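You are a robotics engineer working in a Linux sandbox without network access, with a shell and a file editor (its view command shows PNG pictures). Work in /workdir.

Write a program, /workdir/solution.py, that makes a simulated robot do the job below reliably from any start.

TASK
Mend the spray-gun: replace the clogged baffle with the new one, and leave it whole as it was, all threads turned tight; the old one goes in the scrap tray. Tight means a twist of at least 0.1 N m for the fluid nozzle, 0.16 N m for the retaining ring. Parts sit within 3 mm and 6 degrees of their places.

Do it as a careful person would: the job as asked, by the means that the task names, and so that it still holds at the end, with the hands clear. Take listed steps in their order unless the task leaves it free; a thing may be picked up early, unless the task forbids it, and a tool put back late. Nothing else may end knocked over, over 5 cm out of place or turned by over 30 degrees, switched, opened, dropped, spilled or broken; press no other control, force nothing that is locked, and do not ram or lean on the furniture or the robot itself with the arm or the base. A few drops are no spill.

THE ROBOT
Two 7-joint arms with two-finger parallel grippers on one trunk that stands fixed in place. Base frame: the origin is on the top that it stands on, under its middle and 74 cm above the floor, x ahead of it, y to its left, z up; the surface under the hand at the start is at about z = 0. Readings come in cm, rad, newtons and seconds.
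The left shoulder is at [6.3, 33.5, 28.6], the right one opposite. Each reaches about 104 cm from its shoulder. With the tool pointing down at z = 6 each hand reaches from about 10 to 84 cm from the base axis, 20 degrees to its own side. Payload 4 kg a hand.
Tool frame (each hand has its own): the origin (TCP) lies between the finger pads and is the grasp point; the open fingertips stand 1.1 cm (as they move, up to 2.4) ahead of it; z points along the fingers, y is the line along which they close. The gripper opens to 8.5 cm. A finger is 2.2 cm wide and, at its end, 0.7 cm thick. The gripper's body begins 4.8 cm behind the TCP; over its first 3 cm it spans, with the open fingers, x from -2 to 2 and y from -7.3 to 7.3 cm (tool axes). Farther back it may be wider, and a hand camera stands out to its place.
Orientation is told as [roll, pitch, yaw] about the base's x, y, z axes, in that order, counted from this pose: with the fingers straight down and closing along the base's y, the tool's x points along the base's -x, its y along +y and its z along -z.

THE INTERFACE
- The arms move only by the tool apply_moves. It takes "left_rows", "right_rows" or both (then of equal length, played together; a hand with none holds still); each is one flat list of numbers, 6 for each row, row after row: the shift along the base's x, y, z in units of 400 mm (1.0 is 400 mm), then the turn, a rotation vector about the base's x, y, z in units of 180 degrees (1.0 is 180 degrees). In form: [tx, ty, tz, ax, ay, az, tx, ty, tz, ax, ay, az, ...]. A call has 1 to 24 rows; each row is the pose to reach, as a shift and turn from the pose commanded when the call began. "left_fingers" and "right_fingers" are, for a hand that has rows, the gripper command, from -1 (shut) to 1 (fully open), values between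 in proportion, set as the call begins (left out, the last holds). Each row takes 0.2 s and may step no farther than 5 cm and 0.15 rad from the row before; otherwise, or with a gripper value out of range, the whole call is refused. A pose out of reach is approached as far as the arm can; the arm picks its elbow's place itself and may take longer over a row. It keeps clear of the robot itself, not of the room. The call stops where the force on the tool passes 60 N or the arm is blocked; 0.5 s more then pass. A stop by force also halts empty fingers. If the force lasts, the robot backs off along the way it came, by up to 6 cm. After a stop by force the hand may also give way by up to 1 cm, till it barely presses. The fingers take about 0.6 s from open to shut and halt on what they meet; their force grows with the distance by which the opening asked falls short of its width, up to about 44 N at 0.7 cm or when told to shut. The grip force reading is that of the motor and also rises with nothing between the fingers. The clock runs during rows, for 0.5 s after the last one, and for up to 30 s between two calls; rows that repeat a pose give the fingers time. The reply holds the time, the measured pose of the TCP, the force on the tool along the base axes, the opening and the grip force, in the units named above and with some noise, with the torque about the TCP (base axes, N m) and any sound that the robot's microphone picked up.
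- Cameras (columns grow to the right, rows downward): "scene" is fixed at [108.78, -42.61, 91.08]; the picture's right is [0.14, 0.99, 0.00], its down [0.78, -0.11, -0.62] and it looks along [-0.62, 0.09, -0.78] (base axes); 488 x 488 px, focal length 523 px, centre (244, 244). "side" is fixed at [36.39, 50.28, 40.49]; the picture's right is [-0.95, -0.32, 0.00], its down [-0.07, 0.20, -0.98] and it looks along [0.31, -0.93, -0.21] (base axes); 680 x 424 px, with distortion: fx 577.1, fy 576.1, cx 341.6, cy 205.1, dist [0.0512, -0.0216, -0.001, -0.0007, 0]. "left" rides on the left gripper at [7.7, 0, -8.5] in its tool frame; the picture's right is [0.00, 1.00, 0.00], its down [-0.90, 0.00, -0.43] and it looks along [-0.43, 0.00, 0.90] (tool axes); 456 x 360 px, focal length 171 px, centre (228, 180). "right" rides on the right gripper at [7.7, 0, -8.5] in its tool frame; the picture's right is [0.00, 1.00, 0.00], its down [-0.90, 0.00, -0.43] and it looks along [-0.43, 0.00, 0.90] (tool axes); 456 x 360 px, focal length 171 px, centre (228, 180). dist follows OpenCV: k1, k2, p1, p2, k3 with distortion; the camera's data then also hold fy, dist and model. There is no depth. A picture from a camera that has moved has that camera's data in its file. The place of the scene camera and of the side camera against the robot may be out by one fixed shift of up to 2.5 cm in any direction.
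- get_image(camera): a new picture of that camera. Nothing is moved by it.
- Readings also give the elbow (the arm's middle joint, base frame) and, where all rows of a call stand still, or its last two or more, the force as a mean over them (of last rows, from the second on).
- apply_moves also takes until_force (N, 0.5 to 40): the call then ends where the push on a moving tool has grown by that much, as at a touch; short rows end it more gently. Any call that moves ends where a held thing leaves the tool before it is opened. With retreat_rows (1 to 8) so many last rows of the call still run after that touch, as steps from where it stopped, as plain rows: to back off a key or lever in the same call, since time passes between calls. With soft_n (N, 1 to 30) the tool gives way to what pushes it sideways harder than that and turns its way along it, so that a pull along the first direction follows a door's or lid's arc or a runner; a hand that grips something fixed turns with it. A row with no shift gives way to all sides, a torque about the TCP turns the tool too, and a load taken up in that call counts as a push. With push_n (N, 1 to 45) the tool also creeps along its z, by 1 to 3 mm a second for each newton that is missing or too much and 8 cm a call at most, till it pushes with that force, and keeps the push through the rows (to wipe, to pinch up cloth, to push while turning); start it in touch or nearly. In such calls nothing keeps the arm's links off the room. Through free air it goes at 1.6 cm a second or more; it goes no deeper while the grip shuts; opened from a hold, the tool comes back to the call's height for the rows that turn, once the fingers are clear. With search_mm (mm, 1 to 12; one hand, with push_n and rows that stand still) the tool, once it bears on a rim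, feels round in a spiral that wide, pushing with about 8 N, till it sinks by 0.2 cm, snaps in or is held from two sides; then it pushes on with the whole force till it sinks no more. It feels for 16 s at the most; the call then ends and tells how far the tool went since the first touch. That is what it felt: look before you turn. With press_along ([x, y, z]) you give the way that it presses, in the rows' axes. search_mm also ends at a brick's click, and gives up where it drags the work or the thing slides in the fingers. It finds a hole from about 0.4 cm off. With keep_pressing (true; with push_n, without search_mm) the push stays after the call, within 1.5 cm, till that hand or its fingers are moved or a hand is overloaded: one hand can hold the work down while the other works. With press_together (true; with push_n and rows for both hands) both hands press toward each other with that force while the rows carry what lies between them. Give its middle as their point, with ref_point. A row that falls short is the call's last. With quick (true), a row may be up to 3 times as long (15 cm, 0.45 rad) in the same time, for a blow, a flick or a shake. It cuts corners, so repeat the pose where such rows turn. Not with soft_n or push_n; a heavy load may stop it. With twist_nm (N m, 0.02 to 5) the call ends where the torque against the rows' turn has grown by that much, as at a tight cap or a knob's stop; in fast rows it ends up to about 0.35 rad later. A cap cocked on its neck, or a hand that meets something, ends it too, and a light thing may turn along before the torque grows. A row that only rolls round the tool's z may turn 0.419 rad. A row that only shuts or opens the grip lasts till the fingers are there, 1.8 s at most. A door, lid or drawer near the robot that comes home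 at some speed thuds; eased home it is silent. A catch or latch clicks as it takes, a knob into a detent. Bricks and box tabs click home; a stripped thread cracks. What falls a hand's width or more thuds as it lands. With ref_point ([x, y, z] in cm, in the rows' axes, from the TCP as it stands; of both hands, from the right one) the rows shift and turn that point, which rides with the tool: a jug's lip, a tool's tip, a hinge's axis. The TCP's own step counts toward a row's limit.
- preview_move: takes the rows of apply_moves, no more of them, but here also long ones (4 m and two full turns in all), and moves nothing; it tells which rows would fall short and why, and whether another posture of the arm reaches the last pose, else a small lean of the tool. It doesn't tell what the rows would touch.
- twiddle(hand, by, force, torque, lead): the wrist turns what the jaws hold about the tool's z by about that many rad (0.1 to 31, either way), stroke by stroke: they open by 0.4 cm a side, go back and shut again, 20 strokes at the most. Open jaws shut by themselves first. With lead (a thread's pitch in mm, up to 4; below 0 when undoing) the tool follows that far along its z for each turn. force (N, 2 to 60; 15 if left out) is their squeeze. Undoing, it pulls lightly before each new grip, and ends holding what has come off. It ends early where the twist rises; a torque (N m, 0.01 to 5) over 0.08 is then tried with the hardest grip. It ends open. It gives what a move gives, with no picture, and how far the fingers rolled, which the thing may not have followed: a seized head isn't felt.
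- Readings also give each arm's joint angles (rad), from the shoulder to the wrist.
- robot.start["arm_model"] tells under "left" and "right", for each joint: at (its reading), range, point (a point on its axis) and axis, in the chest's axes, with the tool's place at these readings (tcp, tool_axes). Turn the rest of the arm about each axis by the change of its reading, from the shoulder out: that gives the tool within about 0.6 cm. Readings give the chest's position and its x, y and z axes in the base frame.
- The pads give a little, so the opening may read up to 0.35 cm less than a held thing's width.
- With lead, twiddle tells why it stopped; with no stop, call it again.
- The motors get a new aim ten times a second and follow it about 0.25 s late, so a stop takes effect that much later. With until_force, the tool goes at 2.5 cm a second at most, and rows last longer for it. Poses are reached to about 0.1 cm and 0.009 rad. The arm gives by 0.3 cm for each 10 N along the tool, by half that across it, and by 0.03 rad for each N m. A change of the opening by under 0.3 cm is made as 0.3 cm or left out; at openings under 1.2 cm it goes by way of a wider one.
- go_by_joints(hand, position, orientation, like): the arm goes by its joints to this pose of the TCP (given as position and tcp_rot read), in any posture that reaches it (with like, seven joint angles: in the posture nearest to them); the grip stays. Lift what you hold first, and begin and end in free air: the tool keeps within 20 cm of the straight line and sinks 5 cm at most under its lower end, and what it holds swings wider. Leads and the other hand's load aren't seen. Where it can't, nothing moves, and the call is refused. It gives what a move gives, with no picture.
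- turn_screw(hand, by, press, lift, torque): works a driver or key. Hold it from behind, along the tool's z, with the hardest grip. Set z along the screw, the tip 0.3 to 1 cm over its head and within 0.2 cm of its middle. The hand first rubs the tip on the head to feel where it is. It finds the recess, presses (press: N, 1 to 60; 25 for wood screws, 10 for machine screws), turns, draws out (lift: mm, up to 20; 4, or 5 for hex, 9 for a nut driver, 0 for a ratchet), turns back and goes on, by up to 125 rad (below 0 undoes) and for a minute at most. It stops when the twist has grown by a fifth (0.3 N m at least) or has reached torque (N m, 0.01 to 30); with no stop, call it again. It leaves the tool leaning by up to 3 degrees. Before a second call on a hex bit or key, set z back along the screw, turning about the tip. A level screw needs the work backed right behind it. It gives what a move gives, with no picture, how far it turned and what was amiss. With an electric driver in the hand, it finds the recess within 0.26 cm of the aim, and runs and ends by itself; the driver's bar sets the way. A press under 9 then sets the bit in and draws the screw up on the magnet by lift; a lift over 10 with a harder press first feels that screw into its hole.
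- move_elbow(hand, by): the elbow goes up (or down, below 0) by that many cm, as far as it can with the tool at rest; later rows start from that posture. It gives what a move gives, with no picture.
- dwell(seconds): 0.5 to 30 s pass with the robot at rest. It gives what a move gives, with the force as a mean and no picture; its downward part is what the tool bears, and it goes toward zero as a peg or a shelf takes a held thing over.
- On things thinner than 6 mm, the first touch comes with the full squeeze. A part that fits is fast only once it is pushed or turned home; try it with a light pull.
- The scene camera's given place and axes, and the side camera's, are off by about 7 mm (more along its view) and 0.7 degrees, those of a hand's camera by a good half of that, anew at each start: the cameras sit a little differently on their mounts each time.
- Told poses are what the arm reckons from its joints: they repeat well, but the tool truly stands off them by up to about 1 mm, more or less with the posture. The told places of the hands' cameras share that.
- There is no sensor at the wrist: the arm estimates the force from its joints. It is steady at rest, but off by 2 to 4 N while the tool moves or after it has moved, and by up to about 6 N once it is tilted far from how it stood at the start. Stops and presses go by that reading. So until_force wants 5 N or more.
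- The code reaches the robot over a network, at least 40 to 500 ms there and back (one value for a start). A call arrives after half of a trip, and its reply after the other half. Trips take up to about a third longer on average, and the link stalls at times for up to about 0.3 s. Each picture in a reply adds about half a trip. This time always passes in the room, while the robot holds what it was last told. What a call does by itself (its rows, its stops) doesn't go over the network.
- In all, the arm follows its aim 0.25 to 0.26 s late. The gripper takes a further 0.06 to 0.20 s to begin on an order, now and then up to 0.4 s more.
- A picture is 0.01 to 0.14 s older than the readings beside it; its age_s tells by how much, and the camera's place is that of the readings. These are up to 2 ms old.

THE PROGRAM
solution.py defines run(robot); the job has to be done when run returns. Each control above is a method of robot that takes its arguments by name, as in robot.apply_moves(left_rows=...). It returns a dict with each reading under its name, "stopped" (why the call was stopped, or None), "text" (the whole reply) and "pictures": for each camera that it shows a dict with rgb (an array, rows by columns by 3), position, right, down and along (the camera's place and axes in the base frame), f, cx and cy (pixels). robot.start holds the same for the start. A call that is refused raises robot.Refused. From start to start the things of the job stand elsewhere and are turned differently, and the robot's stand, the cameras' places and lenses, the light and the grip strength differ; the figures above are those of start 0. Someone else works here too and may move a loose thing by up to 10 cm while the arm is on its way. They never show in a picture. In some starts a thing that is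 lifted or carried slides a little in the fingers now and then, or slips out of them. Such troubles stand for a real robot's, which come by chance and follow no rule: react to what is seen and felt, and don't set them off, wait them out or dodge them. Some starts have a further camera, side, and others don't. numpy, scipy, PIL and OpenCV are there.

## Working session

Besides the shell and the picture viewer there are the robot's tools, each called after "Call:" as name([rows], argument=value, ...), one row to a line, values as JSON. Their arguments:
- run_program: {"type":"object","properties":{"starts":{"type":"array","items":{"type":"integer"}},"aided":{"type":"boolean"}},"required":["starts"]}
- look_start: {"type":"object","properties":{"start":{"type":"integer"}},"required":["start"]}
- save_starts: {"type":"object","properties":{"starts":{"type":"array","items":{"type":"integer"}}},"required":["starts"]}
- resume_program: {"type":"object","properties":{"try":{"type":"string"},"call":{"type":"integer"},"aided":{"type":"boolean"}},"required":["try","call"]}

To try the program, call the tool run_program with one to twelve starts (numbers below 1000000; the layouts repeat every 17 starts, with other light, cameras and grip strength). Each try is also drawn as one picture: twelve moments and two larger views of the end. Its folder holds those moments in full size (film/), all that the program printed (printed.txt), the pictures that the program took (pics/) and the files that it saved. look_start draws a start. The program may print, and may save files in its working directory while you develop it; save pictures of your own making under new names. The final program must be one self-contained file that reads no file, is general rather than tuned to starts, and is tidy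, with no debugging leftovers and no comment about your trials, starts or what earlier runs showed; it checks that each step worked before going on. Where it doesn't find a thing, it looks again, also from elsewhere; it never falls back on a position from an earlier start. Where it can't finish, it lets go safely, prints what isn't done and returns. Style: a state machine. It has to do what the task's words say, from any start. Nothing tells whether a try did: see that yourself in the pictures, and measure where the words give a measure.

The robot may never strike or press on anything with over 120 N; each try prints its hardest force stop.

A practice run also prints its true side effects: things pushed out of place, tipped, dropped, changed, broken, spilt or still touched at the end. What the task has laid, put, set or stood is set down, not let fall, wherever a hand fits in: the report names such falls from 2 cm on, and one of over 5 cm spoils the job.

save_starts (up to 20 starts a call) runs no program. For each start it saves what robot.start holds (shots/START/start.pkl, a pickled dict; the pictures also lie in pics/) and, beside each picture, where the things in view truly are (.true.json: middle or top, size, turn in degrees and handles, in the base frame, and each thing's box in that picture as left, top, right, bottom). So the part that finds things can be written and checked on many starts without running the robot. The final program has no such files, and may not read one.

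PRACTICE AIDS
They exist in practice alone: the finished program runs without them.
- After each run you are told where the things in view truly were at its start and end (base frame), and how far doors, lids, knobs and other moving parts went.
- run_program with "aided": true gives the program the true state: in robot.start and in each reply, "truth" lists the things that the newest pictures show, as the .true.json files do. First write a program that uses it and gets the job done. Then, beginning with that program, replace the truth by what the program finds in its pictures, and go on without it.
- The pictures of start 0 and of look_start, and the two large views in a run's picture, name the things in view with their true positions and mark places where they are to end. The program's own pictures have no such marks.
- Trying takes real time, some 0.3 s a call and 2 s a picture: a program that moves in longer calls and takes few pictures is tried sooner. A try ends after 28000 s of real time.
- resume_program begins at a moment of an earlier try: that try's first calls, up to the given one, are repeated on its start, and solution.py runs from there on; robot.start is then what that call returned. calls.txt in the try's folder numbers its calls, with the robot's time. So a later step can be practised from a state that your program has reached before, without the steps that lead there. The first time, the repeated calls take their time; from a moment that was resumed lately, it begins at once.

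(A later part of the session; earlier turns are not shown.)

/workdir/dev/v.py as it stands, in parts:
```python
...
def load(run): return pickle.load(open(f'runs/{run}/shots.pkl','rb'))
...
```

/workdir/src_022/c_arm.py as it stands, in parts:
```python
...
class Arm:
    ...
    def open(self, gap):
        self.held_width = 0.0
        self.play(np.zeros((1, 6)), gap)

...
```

```bash
cd /workdir && cat > dev/g.sh <<'E'
#!/bin/sh
# g.sh RUN from to [pattern]
awk -v a=$2 -v b=$3 '/^[0-9]+ /{n=$1} n>=a && n<=b' runs/$1/log.txt | grep -E "${4:-.}" | sed -E 's/ sw=\S+ q7=\S+//; s/stopped in row ([0-9]+) .right hand.: (.{28}).*/STOP\1 \2/; s/ Mz=\S+//; s/tint \[[^]]*\]//; s/array//g; s/ t=\S+//; s/ +/ /g; s/\[ /[/g; s/fluid nozzle/noz/' | cut -c1-175
E
chmod +x dev/g.sh; echo 66; dev/g.sh 026_start66 62 66; echo 68; dev/g.sh 026_start68 128 192 "NOTICE fl|SIGHT|close|HOLD|stopped|^== P|H fl|MOVED fl|park/trav"
```

```text
66
62 [grip/close] d=[0. 0. 0.] 0 p=[53.89, -37.01, 18.3] e=[0.2 0.1 -136.3] F=[0.6, -1.4, 0.2] gap=2.68
== LIFT air cap
63 [lift] d=[0. 0. 2.79] -0 p=[53.91, -37.01, 21.11] e=[0.2 0.1 -136.3] F=[0.0, -0.4, 0.0] gap=2.68
 H air cap [-0.14 0.12 -1.41] tilt 0 yaw -90 134.0 at [54.1, -37.0] [18.0, 21.3]
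== PARK air cap
64 [park/travel/move] d=[0. 0. 2.4] 0 p=[53.88, -37.01, 23.49] e=[0.2 0. -136.3] F=[-1.9, -1.7, -0.1] gap=2.68
 H air cap [-0.09 0.07 -2.49] tilt 1 yaw -89 135.0 at [54.0, -37.0] [19.3, 22.7]
65 [park/travel/move] d=[6.56 -12.78 0. ] 17 p=[54.2, -37.63, 23.51] e=[-0.3 -0.2 -135.3] F=[-1.3, 0.2, 0.2] gap=0.0 STOP1 the held thing left the tool
 H air cap [-1.38 -1.62 -6.11] tilt 54 yaw -74 151.0 at [54.0, -35.5] [14.6, 20.2]
== SEARCH air cap
66 [search/open] d=[0. 0. 0.] 0 p=[54.21, -37.65, 23.49] e=[-0.3 -0.2 -135.3] F=[-1.2, -0.1, 0.1] gap=4.24
68
 NOTICE noz True (([33.82, -23.37, 2.07]), ([0.96, -0.28, 0. ])) true [33.9, -23.5, 2.0] yaw 71.0 tilt 90 22s
 NOTICE noz True (([33.98, -23.49, 2.05]), ([0.93, -0.36, 0. ])) true [33.9, -23.5, 2.0] yaw 71.0 tilt 90 1s
 SIGHT noz True score 0.91 [33.8 -23.48 2.04] yaw -19.5 tilt 90 true [33.9, -23.5, 2.0] yaw 71.0 tilt 90
 SIGHT noz True score 0.73 [33.78 -23.5 2.07] yaw -20.1 tilt 90 true [33.9, -23.5, 2.0] yaw 71.0 tilt 90
140 [grip/close] d=[0. 0. 0.] 0 p=[33.97, -23.52, 3.89] e=[0. 0. -19.6] F=[0.2, 0.4, 0.5] gap=1.92
141 [grip/close] d=[0. 0. 0.] 0 p=[33.97, -23.52, 3.89] e=[0. 0. -19.6] F=[0.0, 0.6, 0.5] gap=1.92
 H noz [-0.12 0.01 -1.83] tilt 90 yaw 90 70.0 at [33.9, -23.5] [2.8, 5.3]
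== PARK noz
143 [park/travel/move] d=[0. 0. 17.6] -0 p=[33.95, -23.55, 23.58] e=[0.1 0. -19.7] F=[0.3, 0.0, -0.5] gap=1.92
 H noz [-0.06 0.03 -1.88] tilt 90 yaw 90 70.0 at [33.9, -23.5] [20.5, 23.0]
144 [park/travel/move] d=[7.25 16.98 -0.02] -161 p=[41.26, -6.57, 23.47] e=[0. -0.1 -179.9] F=[1.1, 0.2, 1.0] gap=1.92
 H noz [-0.04 0.03 -1.87] tilt 90 yaw 90 -90.0 at [41.3, -6.6] [20.4, 22.9]
145 [park/travel/descend] d=[-0.01 0. -7.61] -0 p=[41.27, -6.62, 15.84] e=[0. -0.2 179.6] F=[0.1, -0.3, -0.3] gap=1.92
 H noz [-0.14 -0.02 -1.84] tilt 90 yaw 90 -90.0 at [41.4, -6.6] [12.8, 15.3]
 HOLD mid [-0.05 -0. -1.91] lean 90 yaw 0.0 score 1.25
 H noz [-0.14 0.04 -1.87] tilt 90 yaw 90 -90.0 at [41.5, -6.6] [2.0, 4.6]
148 [park/set_down/touch] d=[0. -0. -2.] 0 p=[41.33, -6.53, 3.9] e=[0. -0.2 179.6] F=[0.4, -0.2, 1.3] gap=1.92 STOP9 the force on the tool change
 H noz [-0.08 0.07 -1.9 ] tilt 90 yaw 90 -90.0 at [41.4, -6.6] [0.8, 3.3]
== SEARCH noz
 NOTICE noz True (([41.52, -6.2 , 2.06]), ([-1. , 0.04, 0. ])) true [41.4, -6.6, 2.0] yaw -90.0 tilt 90 7s
 NOTICE noz True (([41.48, -6.55, 2.04]), ([-1. , 0.01, 0. ])) true [41.4, -6.6, 2.0] yaw -90.0 tilt 90 1s
 SIGHT noz True score 0.68 [41.27 -6.82 2.05] yaw -178.8 tilt 90 true [41.4, -6.6, 2.0] yaw -90.0 tilt 90
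 SIGHT noz True score 0.87 [41.24 -6.54 2.06] yaw 178.7 tilt 90 true [41.4, -6.6, 2.0] yaw -90.0 tilt 90
174 [grip/close] d=[0. 0. 0.] 0 p=[39.84, -6.49, 3.92] e=[-0.3 41.8 178.7] F=[-0.4, -0.7, -0.2] gap=1.92
175 [grip/close] d=[0. 0. 0.] 0 p=[39.84, -6.49, 3.92] e=[-0.3 41.8 178.7] F=[0.0, -0.6, 0.0] gap=1.92
 H noz [0.04 -0.02 -2.52] tilt 90 yaw 91 -90.0 at [41.4, -6.5] [2.8, 5.3]
== PARK noz
177 [park/travel/move] d=[0. 0. 4.] 0 p=[39.75, -6.48, 9.93] e=[-0.3 41.7 178.7] F=[0.6, 0.5, -0.2] gap=1.92
 H noz [0.05 -0. -2.54] tilt 90 yaw 91 -90.0 at [41.4, -6.5] [6.8, 9.3]
178 [park/travel/move] d=[0.01 -0.01 13.58] 0 p=[39.81, -6.54, 23.52] e=[-0.1 0.4 178.8] F=[-0.5, -0.1, 0.0] gap=1.92
 H noz [0.03 0.07 -2.52] tilt 49 yaw 111 -70.0 at [39.8, -6.6] [18.7, 23.3]
179 [park/travel/move] d=[1.17 1.69 -0.01] 106 p=[40.82, -4.94, 23.42] e=[-0.1 0.1 -82.8] F=[1.1, 0.1, 0.6] gap=1.92 right hand out of reach, approached as far as the arm can:
 H noz [0.06 -0.02 -2.52] tilt 48 yaw 111 28.0 at [40.8, -5.0] [18.6, 23.3]
180 [park/travel/move] d=[0.14 0.12 0.08] 8 p=[40.71, -4.96, 23.42] e=[0.5 0.2 -82.3] F=[1.0, 0.4, 0.2] gap=1.92 right hand out of reach, approached as far as the arm can: row
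 H noz [0.05 -0.04 -2.52] tilt 48 yaw 111 29.0 at [40.7, -5.0] [18.6, 23.2]
== PARK noz
182 [park/travel/move] d=[0.25 0.14 0.08] 7 p=[40.54, -4.9, 23.39] e=[0.4 0.2 -81.8] F=[0.9, 0.5, -0.1] gap=1.92 right hand out of reach, approached as far as the arm can: row
 H noz [0.02 0.04 -2.49] tilt 48 yaw 111 29.0 at [40.6, -4.9] [18.6, 23.2]
183 [park/travel/move] d=[0.42 0.08 0.11] 7 p=[40.55, -4.92, 23.39] e=[0.4 0.2 -81.9] F=[0.8, 0.4, 0.1] gap=1.92 right hand out of reach, approached as far as the arm can: row
 H noz [-0.01 0.03 -2.49] tilt 48 yaw 111 29.0 at [40.6, -4.9] [18.6, 23.2]
 H noz [0.07 0.02 -2.49] tilt 48 yaw 111 29.0 at [40.6, -5.0] [13.8, 18.5]
 H noz [0.06 0.03 -2.49] tilt 48 yaw 111 29.0 at [40.6, -5.0] [9.2, 13.8]
 H noz [0.08 0.01 -2.52] tilt 48 yaw 111 29.0 at [40.6, -5.0] [4.4, 9.1]
187 [give_up/touch] d=[0. 0. -4.72] -0 p=[40.51, -4.93, 5.38] e=[0.4 0.2 -81.9] F=[0.6, -1.1, 0.6] gap=1.92 STOP18 the force on the tool change
 H noz [-0.01 0.08 -2.48] tilt 50 yaw 111 29.0 at [40.6, -4.9] [0.6, 5.2]
 MOVED noz [40.6, -4.9, 2.9] 29.0 -> [40.7, -5.5, 2.0] 8.0 tilt 90
```

```bash
cd /workdir && grep -E "^(4|5|17[6-9]|18[0-3]) " runs/026_start68/log.txt | cut -c1-330; echo; grep -E "^(17[4-9]) " runs/026_start69/log.txt | cut -c1-330; grep -c "out of reach," runs/02*/log.txt | grep -v ":0"
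```

```text
4 [find_gun/move] t=12.0 d=[-0.9  30.58  0.  ] -0 p=[36.03, 23.33, 34.12] e=[-0.2  0.   0.1] F=[-0.5, -0.3, 0.5] Mz=0.11 gap=8.51 sw=0 q7=2.84
5 [survey/move] t=14.6 d=[ 19.99   6.2  -13.84] 42 p=[53.94, -36.23, 31.97] e=[-0.2  0.2 41.6] F=[-0.1, -0.1, 0.4] Mz=0.01 gap=8.51 sw=6 q7=-2.409
176 [lift] t=441.8 d=[0.   0.   1.97] 0 p=[39.75, -6.5, 5.91] e=[ -0.3  41.8 178.7] F=[-0.7, -1.1, -0.9] Mz=-0.02 gap=1.92 sw=-6 q7=0.009
177 [park/travel/move] t=443.5 d=[0. 0. 4.] 0 p=[39.75, -6.48, 9.93] e=[ -0.3  41.7 178.7] F=[0.6, 0.5, -0.2] Mz=-0.18 gap=1.92 sw=-8 q7=0.253
178 [park/travel/move] t=446.7 d=[ 0.01 -0.01 13.58] 0 p=[39.81, -6.54, 23.52] e=[ -0.1   0.4 178.8] F=[-0.5, -0.1, 0.0] Mz=-0.02 gap=1.92 sw=12 q7=2.269
179 [park/travel/move] t=450.4 d=[ 1.17  1.69 -0.01] 106 p=[40.82, -4.94, 23.42] e=[ -0.1   0.1 -82.8] F=[1.1, 0.1, 0.6] Mz=-0.13 gap=1.92 sw=105 q7=3.058 right hand out of reach, approached as far as the arm can: row 15 (row 15: joint 6, 7 at i
180 [park/travel/move] t=451.2 d=[0.14 0.12 0.08] 8 p=[40.71, -4.96, 23.42] e=[  0.5   0.2 -82.3] F=[1.0, 0.4, 0.2] Mz=-0.08 gap=1.92 sw=105 q7=3.06 right hand out of reach, approached as far as the arm can: row 1 (row 1: joint 6, 7 at its
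181 elbow sw=105 [40.7, -4.96, 23.42] 452.9 
182 [park/travel/move] t=453.7 d=[0.25 0.14 0.08] 7 p=[40.54, -4.9, 23.39] e=[  0.4   0.2 -81.8] F=[0.9, 0.5, -0.1] Mz=-0.03 gap=1.92 sw=105 q7=3.063 right hand out of reach, approached as far as the arm can: row 1 (row 1: joint 6, 7 at its
183 [park/travel/move] t=454.5 d=[0.42 0.08 0.11] 7 p=[40.55, -4.92, 23.39] e=[  0.4   0.2 -81.9] F=[0.8, 0.4, 0.1] Mz=-0.03 gap=1.92 sw=105 q7=3.063 right hand out of reach, approached as far as the arm can: row 1 (row 1: joint 6, 7 at its

174 [park/travel/move] t=416.9 d=[0. 0. 4.] -0 p=[39.55, -6.57, 10.11] e=[ -0.1  41.9 179.6] F=[2.2, -1.6, -1.0] Mz=0.07 gap=1.92 sw=-8 q7=0.239
175 [park/travel/move] t=420.1 d=[ 0.02 -0.02 13.44] -0 p=[39.62, -6.64, 23.51] e=[ -0.3   0.2 179.5] F=[-0.2, -1.6, -0.8] Mz=-0.02 gap=1.92 sw=11 q7=2.297
176 [park/travel/move] t=423.7 d=[ 1.18  1.75 -0.  ] 105 p=[40.6, -5.01, 23.43] e=[ -0.1   0.1 -82.6] F=[0.8, -2.6, -1.6] Mz=0.1 gap=1.92 sw=106 q7=3.054 right hand out of reach, approached as far as the arm can: row 15 (row 15: joint 6, 7 at i
177 [park/travel/move] t=424.4 d=[0.19 0.14 0.07] 8 p=[40.59, -5.01, 23.43] e=[ -0.1   0.1 -82.1] F=[0.6, -2.4, -0.7] Mz=0.13 gap=1.92 sw=106 q7=3.063 right hand out of reach, approached as far as the arm can: row 1 (row 1: joint 6, 7 at its
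178 elbow sw=106 [40.6, -5.01, 23.43] 426.0 
179 [park/travel/move] t=426.7 d=[0.2  0.14 0.07] 7 p=[40.51, -5.04, 23.43] e=[  0.4   0.2 -81.6] F=[0.6, -1.6, -0.9] Mz=0.1 gap=1.92 sw=106 q7=3.063 right hand out of reach, approached as far as the arm can: row 1 (row 1: joint 6, 7 at its
runs/020_start32/log.txt:1
runs/020_start38/log.txt:2
runs/020_start41/log.txt:1
runs/021_start32/log.txt:2
runs/021_start39/log.txt:1
runs/021_start41/log.txt:2
runs/025_start52/log.txt:3
runs/025_start54/log.txt:3
runs/025_start58/log.txt:3
runs/026_start68/log.txt:5
runs/026_start69/log.txt:5
```

View /workdir/runs/026_start68/film.png

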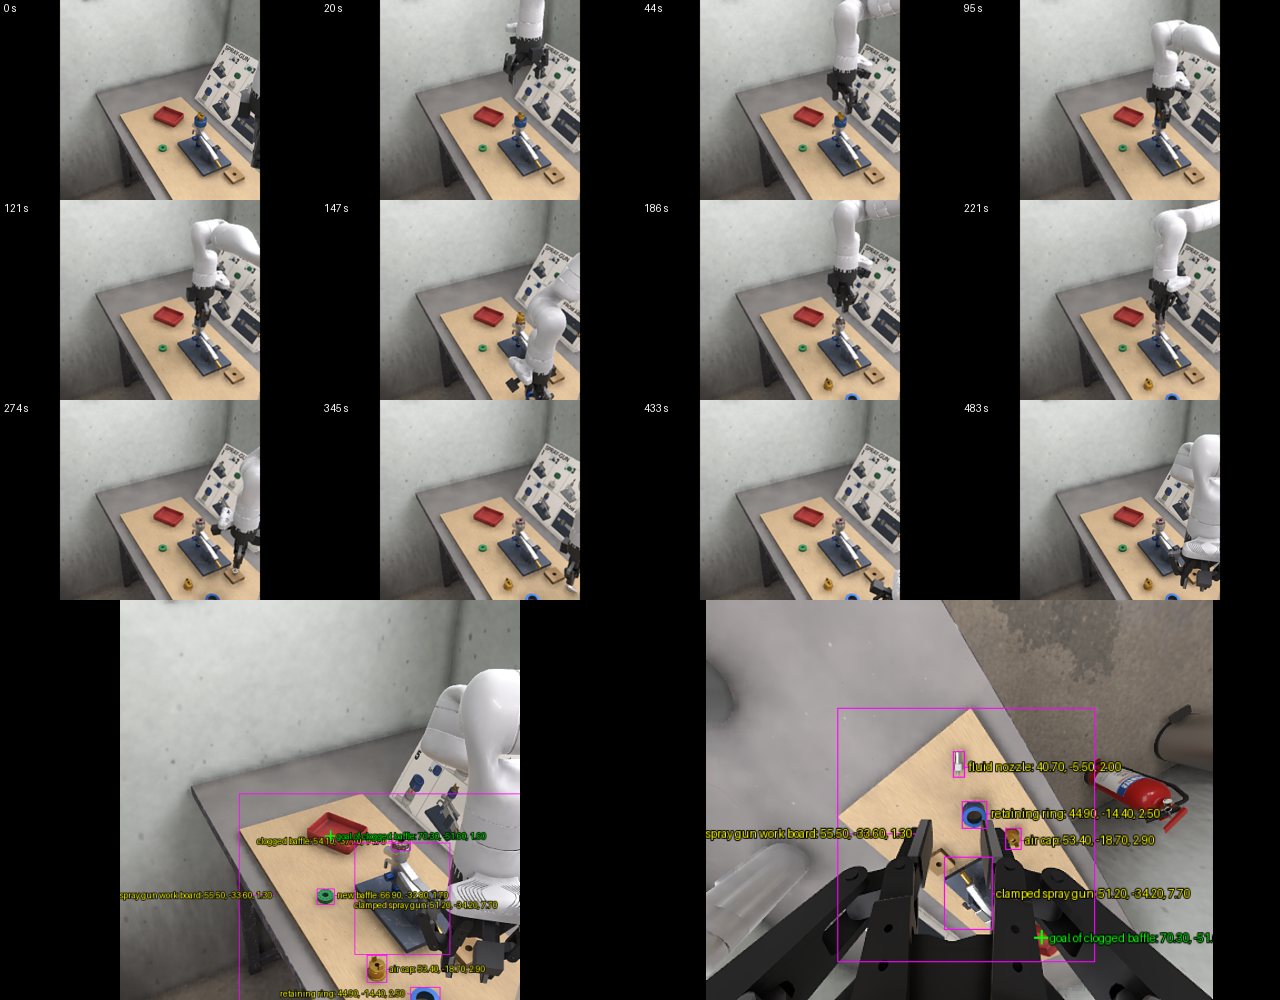

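```bash
cd /workdir && echo 65; dev/g.sh 026_start65 240 325 "NOTICE fl|close\]|HOLD|stopped|^== P|MOVED fl" | awk '!(/close/ && p ~ /close/){print} {p=$0}'; dev/g.sh 026_start65 293 297 ; echo 67;  dev/g.sh 026_start67 126 160 "NOTICE fl|close\]|SIGHT|stopped|MOVED fl"; echo; grep -h "out of reach," runs/02[015]*/log.txt | sed -E 's/ t=\S+ d=\[[^]]*\]//; s/F=.* sw/sw/; s/right hand out of reach, approached as far as the arm can://; s/ +/ /g' | cut -c1-150
```

```text
65
 NOTICE noz True (([42.97, -30.44, 3.29]), ([0., 0., 1.])) true [43.1, -30.7, 3.3] yaw 124.0 tilt 15 8s
 NOTICE noz True (([43.69, -30.31, 4.69]), ([0., 0., 1.])) true [43.1, -30.7, 3.3] yaw 124.0 tilt 15 1s
252 [grip/close] d=[0. 0. 0.] 0 p=[42.8, -30.63, 5.76] e=[0.3 0.3 152.7] F=[-1.7, -2.4, 0.2] gap=1.68
 MOVED noz [43.1, -30.7, 3.3] 124.0 -> [43.1, -30.8, 3.3] 123.0 tilt 9
== PARK noz
 HOLD mid [0.34 -0.03 -2.23] lean -26 yaw -89.4 score 0.80
259 [park/set_down/touch] d=[0. 0. -2.] -0 p=[44.48, -10.84, 5.19] e=[0.4 26.2 -134.8] F=[0.8, -0.1, 1.1] gap=1.68 STOP8 the force on the tool change
 MOVED noz [45.5, -9.9, 3.2] -170.0 -> [44.2, -10.4, 2.0] -127.0 tilt 90
 NOTICE noz True (([44.16, -10.2 , 2.04]), ([-0.62, -0.78, 0. ])) true [44.2, -10.4, 2.0] yaw -127.0 tilt 90 10s
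 NOTICE noz True (([44.3 , -10.37, 2.06]), ([-0.53, -0.85, 0. ])) true [44.2, -10.4, 2.0] yaw -127.0 tilt 90 1s
286 [grip/close] d=[0. 0. 0.] 0 p=[43.6, -11.13, 4.09] e=[0. 19.9 -128.1] F=[1.6, -0.8, 0.0] gap=1.92
 MOVED noz [44.2, -10.4, 2.0] -127.0 -> [44.2, -10.4, 2.0] -147.0 tilt 90
287 [grip/close] d=[0. 0. 0.] 0 p=[43.6, -11.13, 4.09] e=[0. 19.9 -128.1] F=[1.8, -0.6, 0.0] gap=1.92
== PARK noz
 HOLD mid [-0.23 0. -2.12] lean 70 yaw -0.2 score 1.28
295 [park/set_down/touch] d=[-0.01 0. -2. ] -0 p=[43.96, -10.35, 4.09] e=[0.1 19.9 -180. ] F=[0.3, 0.5, 0.8] gap=1.92 STOP6 the force on the tool change
 NOTICE noz True (([44.9 , -10.17, 2.06]), ([-1. , -0.01, 0. ])) true [44.9, -10.4, 2.0] yaw 180.0 tilt 90 10s
 NOTICE noz True (([44.97, -10.41, 2.05]), ([-1. , 0.01, 0. ])) true [44.9, -10.4, 2.0] yaw 180.0 tilt 90 1s
320 [grip/close] d=[0. 0. 0.] 0 p=[43.88, -10.41, 4.0] e=[-0.1 20.1 -179.4] F=[-0.1, 1.1, -0.4] gap=1.92
 MOVED noz [44.9, -10.4, 2.0] 180.0 -> [44.9, -10.4, 2.0] -127.0 tilt 90
321 [grip/close] d=[0. 0. 0.] 0 p=[43.88, -10.41, 4.0] e=[-0.1 20.1 -179.4] F=[0.0, 1.0, -0.4] gap=1.92
== PARK noz
293 pic 68 right
 HOLD mid [-0.23 0. -2.12] lean 70 yaw -0.2 score 1.28
294 [park/set_down/descend] d=[-0.09 0.01 -10.86] -0 p=[44.0, -10.32, 5.16] e=[0.1 19.9 -180. ] F=[-0.1, 1.0, -0.4] gap=1.92
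 H noz [-0.15 -0.02 -2.24] tilt 90 yaw 0 180.0 at [44.9, -10.3] [2.3, 4.0]
295 [park/set_down/touch] d=[-0.01 0. -2. ] -0 p=[43.96, -10.35, 4.09] e=[0.1 19.9 -180. ] F=[0.3, 0.5, 0.8] gap=1.92 STOP6 the force on the tool change
 H noz [-0.17 0.05 -2.29] tilt 90 yaw -1 179.0 at [44.9, -10.4] [1.2, 2.9]
296 [park/set_down/let_go/open] d=[0. 0. 0.] 0 p=[43.99, -10.26, 4.09] e=[0.1 19.9 -180. ] F=[0.4, 0.4, -0.1] gap=3.28
== SEARCH noz
297 [search/open] d=[0. 0. 0.] 0 p=[43.99, -10.26, 4.09] e=[0.1 19.9 -180. ] F=[0.3, 0.3, -0.2] gap=3.28
67
 NOTICE noz True (([44.3 , -26.25, 2.08]), ([0.66, -0.75, 0. ])) true [43.5, -25.4, 2.0] yaw -47.0 tilt 90 7s
 NOTICE noz True (([43.51, -25.32, 2.01]), ([-0.7 , 0.71, 0. ])) true [43.5, -25.4, 2.0] yaw -47.0 tilt 90 1s
 SIGHT noz True score 1.24 [43.45 -25.28 2.02] yaw 134.2 tilt 90 true [43.5, -25.4, 2.0] yaw -47.0 tilt 90
134 [grip/descend] d=[-0.06 0.05 -4.5 ] -0 p=[42.47, -24.27, 5.04] e=[0.1 -42.2 -45.5] F=[0.0, -0.7, 3.1] gap=3.27 STOP6 the force on the tool change
 SIGHT noz True score 0.91 [43.39 -25.3 2.01] yaw 135.6 tilt 90 true [43.5, -25.4, 2.0] yaw -46.0 tilt 90
142 [grip/descend] d=[-0.09 -0.05 -4.64] 1 p=[42.34, -24.35, 5.04] e=[-0.2 42.3 135. ] F=[-0.1, -1.3, 2.2] gap=3.27 STOP6 the force on the tool change
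 SIGHT noz True score 1.21 [43.4 -25.26 2.02] yaw 134.0 tilt 90 true [43.5, -25.4, 2.0] yaw -46.0 tilt 90
150 [grip/descend] d=[0.02 0.06 -4.35] -2 p=[42.46, -24.06, 5.01] e=[-0.2 -42.1 -45.5] F=[-0.4, -1.4, 2.7] gap=3.23 STOP6 the force on the tool change
 SIGHT noz True score 0.75 [43.49 -25.3 2.03] yaw 133.3 tilt 90 true [43.5, -25.4, 2.0] yaw -46.0 tilt 90
159 [grip/descend] d=[0.1 -0.02 -4.51] -1 p=[42.45, -24.28, 5.05] e=[0. 42.2 133.2] F=[-0.5, -1.6, 2.0] gap=3.27 STOP6 the force on the tool change

203 [grip/travel/descend] 0 p=[43.32, -15.21, 9.18] e=[ -0.4 40.1 -173.1] F=[0.8, -1.7, 3.3] Mz=0.19 gap=3.28 q7=-2.676 row 19 (row 19: joint 4 at its
455 [park/set_down/descend] 0 p=[43.93, -14.03, 5.78] e=[ 0.4 59.4 165.2] F=[-1.6, -2.3, 0.0] Mz=-0.02 gap=4.32 q7=-3.063 row 14 (row 14: joint 6, 7 a
462 [park/set_down/descend] 0 p=[40.65, -9.08, 8.21] e=[ 0.5 59.7 165.1] F=[-2.8, -1.3, 1.0] Mz=-0.06 gap=4.32 q7=-3.06 row 11 (row 11: joint 6, 7 at 
205 [park/travel/descend] 0 p=[41.36, -5.39, 17.13] e=[ -0.2 -34.4 -90. ] F=[-0.1, 1.0, 1.3] Mz=0.03 gap=3.07 q7=0.368 row 9 (row 9: the arm would mee
360 [park/set_down/descend] 0 p=[43.79, -14.09, 6.66] e=[ 0.5 59.9 165.7] sw=58 q7=-3.067 row 13 (row 13: joint 6, 7 at i
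369 [park/set_down/descend] -0 p=[40.06, -9.2, 10.2] e=[ 0.1 59.9 165.2] sw=-30 q7=-3.054 row 8 (row 8: the arm would mee
144 [grip/descend] -15 p=[76.72, -45.25, 6.05] e=[ 0.5 -41.9 -97.2] sw=25 q7=1.389 row 4 (row 4: joint 4 at its en
396 [park/set_down/descend] 0 p=[43.68, -14.04, 6.68] e=[ 0.9 59.7 165.9] sw=59 q7=-3.061 row 13 (row 13: joint 6, 7 at i
405 [park/set_down/descend] 0 p=[39.91, -9.22, 10.24] e=[ 0. 60. 165.2] sw=-30 q7=-3.06 row 8 (row 8: the arm would mee
227 [park/set_down/touch] 0 p=[39.79, -6.53, 5.71] e=[ -0.4 60. 164.8] sw=-30 q7=-3.072 row 2 (row 2: the arm would mee
228 [park/set_down/touch] 0 p=[39.78, -6.53, 5.71] e=[ -0.4 60. 164.8] sw=-30 q7=-3.072 row 2 (row 2: the arm would mee
229 [park/set_down/touch] 0 p=[39.78, -6.53, 5.71] e=[ -0.4 60. 164.8] sw=-30 q7=-3.072 row 2 (row 2: the arm would mee
174 [park/set_down/touch] 0 p=[40.01, -6.23, 4.87] e=[ 0.3 59.8 165. ] sw=-31 q7=-3.044 row 5 (row 5: the arm would mee
175 [park/set_down/touch] 0 p=[40.01, -6.23, 4.88] e=[ 0.3 59.8 165. ] sw=-31 q7=-3.044 row 2 (row 2: the arm would mee
176 [park/set_down/touch] 0 p=[40.01, -6.23, 4.88] e=[ 0.3 59.8 165. ] sw=-31 q7=-3.044 row 2 (row 2: the arm would mee
124 [park/set_down/touch] 0 p=[39.91, -6.25, 4.93] e=[ 0.1 59.8 164.7] sw=-30 q7=-3.047 row 4 (row 4: the arm would mee
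125 [park/set_down/touch] 0 p=[39.91, -6.24, 4.94] e=[ 0.1 59.8 164.7] sw=-30 q7=-3.047 row 2 (row 2: the arm would mee
126 [park/set_down/touch] 0 p=[39.91, -6.25, 4.94] e=[ 0.1 59.8 164.7] sw=-30 q7=-3.047 row 2 (row 2: the arm would mee
```

```bash
cd /workdir && python - <<'E'
import pickle,numpy as np
np.set_printoptions(suppress=True,precision=2,linewidth=200)
s=pickle.load(open('shots/9/start.pkl','rb')); m=s['arm_model']['right']
for k,v in m.items(): print(k,np.array(v).tolist())
P=np.array(m['point']); print(np.linalg.norm(P[3]-P[1]),np.linalg.norm(P[5]-P[3]),np.linalg.norm(P[5]-m['tcp']),s['chest position'],s['right_elbow'],s['right_position'])
import glob
for f in sorted(glob.glob('shots/*/start.pkl'))[:20]:
    s=pickle.load(open(f,'rb')); print((np.array(s['arm_model']['right']['point'][1])+s['chest position']).round(0),end=' ')
E
echo; grep -E "^(14[3-9]|16[0-9]|17[0-9]) \[" runs/026_start68/log.txt | sed -E 's/ t=\S+ d=\[[^]]*\]//; s/F=.* sw/sw/; s/ +/ /g' | cut -c1-120; grep -h -A3 -i "preview" runs/00*/printed.txt | head -20
```

```text
at [-0.20874, -0.00593, 0.03787, 1.50779, 0.00017, 1.63921, -2.89515]
range [[-3.05433, 3.05433], [-2.19911, 2.19911], [-3.05433, 3.05433], [0.03491, 2.53073], [-3.05433, 3.05433], [-2.04204, 2.04204], [-3.05433, 3.05433]]
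point [[6.0, -33.0, -12.83], [5.89, -33.53, 0.0], [5.64, -34.12, 21.04], [5.67, -33.48, 42.08], [25.99, -37.94, 43.51], [36.24, -40.5, 44.24], [36.25, -40.49, 27.5]]
axis [[0.0, 0.0, 1.0], [0.2072, 0.9783, 0.0], [0.0057, -0.0012, -1.0], [0.2442, 0.9697, 0.0002], [-0.9674, 0.2436, -0.0688], [0.2442, 0.9697, 0.0], [-0.0005, 0.0001, 1.0]]
slides [False, False, False, False, False, False, False]
tcp [36.26, -40.49, 13.29]
tool_axes [[-1.0, 0.0002, -0.0005], [0.0002, 1.0, -0.0001], [0.0005, -0.0001, -1.0]]
42.080604796034 31.439957061039383 30.950008077543373 [0.0, -0.0, 28.6] [5.7, -33.49, 70.69] [36.26, -40.48, 41.87]
[  5. -33.  29.] [  6. -34.  29.] [  6. -34.  29.] [  6. -33.  29.] [  6. -34.  29.] [  6. -34.  29.] [  6. -34.  29.] [  6. -34.  29.] [  5. -33.  29.] [  6. -34.  29.] [  7. -33.  29.] [  6. -33.  29.] [  6. -34.  29.] [  6. -34.  29.] [  6. -33.  29.] [  6. -33.  29.] [  6. -34.  29.] 
143 [park/travel/move] -0 p=[33.95, -23.55, 23.58] e=[ 0.1 0. -19.7] sw=0 q7=2.48
144 [park/travel/move] -161 p=[41.26, -6.57, 23.47] e=[ 0. -0.1 -179.9] sw=-7 q7=-0.52
145 [park/travel/descend] -0 p=[41.27, -6.62, 15.84] e=[ 0. -0.2 179.6] sw=-8 q7=-0.48
147 [park/set_down/descend] 0 p=[41.37, -6.56, 5.17] e=[ 0. -0.2 179.6] sw=-7 q7=-0.419
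148 [park/set_down/touch] 0 p=[41.33, -6.53, 3.9] e=[ 0. -0.2 179.6] sw=-7 q7=-0.412 stopped in row 9 (right hand): the 
149 [park/set_down/let_go/open] 0 p=[41.34, -6.52, 3.89] e=[ 0. -0.2 179.6] sw=-7 q7=-0.412
161 [examine/travel/move] -131 p=[44.08, -6.19, 23.47] e=[ -0.1 -0.1 179.7] sw=3 q7=-0.641
162 [examine/travel/descend] 0 p=[44.11, -6.2, 9.11] e=[ -0.2 -20. 179.9] sw=6 q7=-0.48
164 [grip/travel/move] 0 p=[44.1, -6.28, 13.18] e=[ -0.2 -19.8 179.9] sw=6 q7=-0.49
165 [grip/travel/move] -0 p=[44.05, -6.23, 23.53] e=[ -0.1 -0.1 179.6] sw=3 q7=-0.642
166 [grip/travel/move] -0 p=[40.03, -6.57, 23.42] e=[ -0.1 -0.1 179.1] sw=3 q7=-0.7
167 [grip/travel/descend] 0 p=[40.04, -6.49, 8.49] e=[ 0.3 42. 179.2] sw=-41 q7=-1.576
170 [grip/travel/descend] 2 p=[39.77, -6.81, 8.31] e=[ 0.3 42. -178.5] sw=-7 q7=0.098
171 [grip/descend] -0 p=[39.83, -6.86, 3.77] e=[ 0.4 42. -178.5] sw=-5 q7=-0.115
173 [grip] -2 p=[39.82, -6.47, 3.94] e=[ -0.3 41.8 178.6] sw=-5 q7=-0.079
174 [grip/close] 0 p=[39.84, -6.49, 3.92] e=[ -0.3 41.8 178.7] sw=-5 q7=-0.079
175 [grip/close] 0 p=[39.84, -6.49, 3.92] e=[ -0.3 41.8 178.7] sw=-5 q7=-0.079
176 [lift] 0 p=[39.75, -6.5, 5.91] e=[ -0.3 41.8 178.7] sw=-6 q7=0.009
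177 [park/travel/move] 0 p=[39.75, -6.48, 9.93] e=[ -0.3 41.7 178.7] sw=-8 q7=0.253
178 [park/travel/move] 0 p=[39.81, -6.54, 23.52] e=[ -0.1 0.4 178.8] sw=12 q7=2.269
179 [park/travel/move] 106 p=[40.82, -4.94, 23.42] e=[ -0.1 0.1 -82.8] sw=105 q7=3.058 right hand out of reach, approach
```

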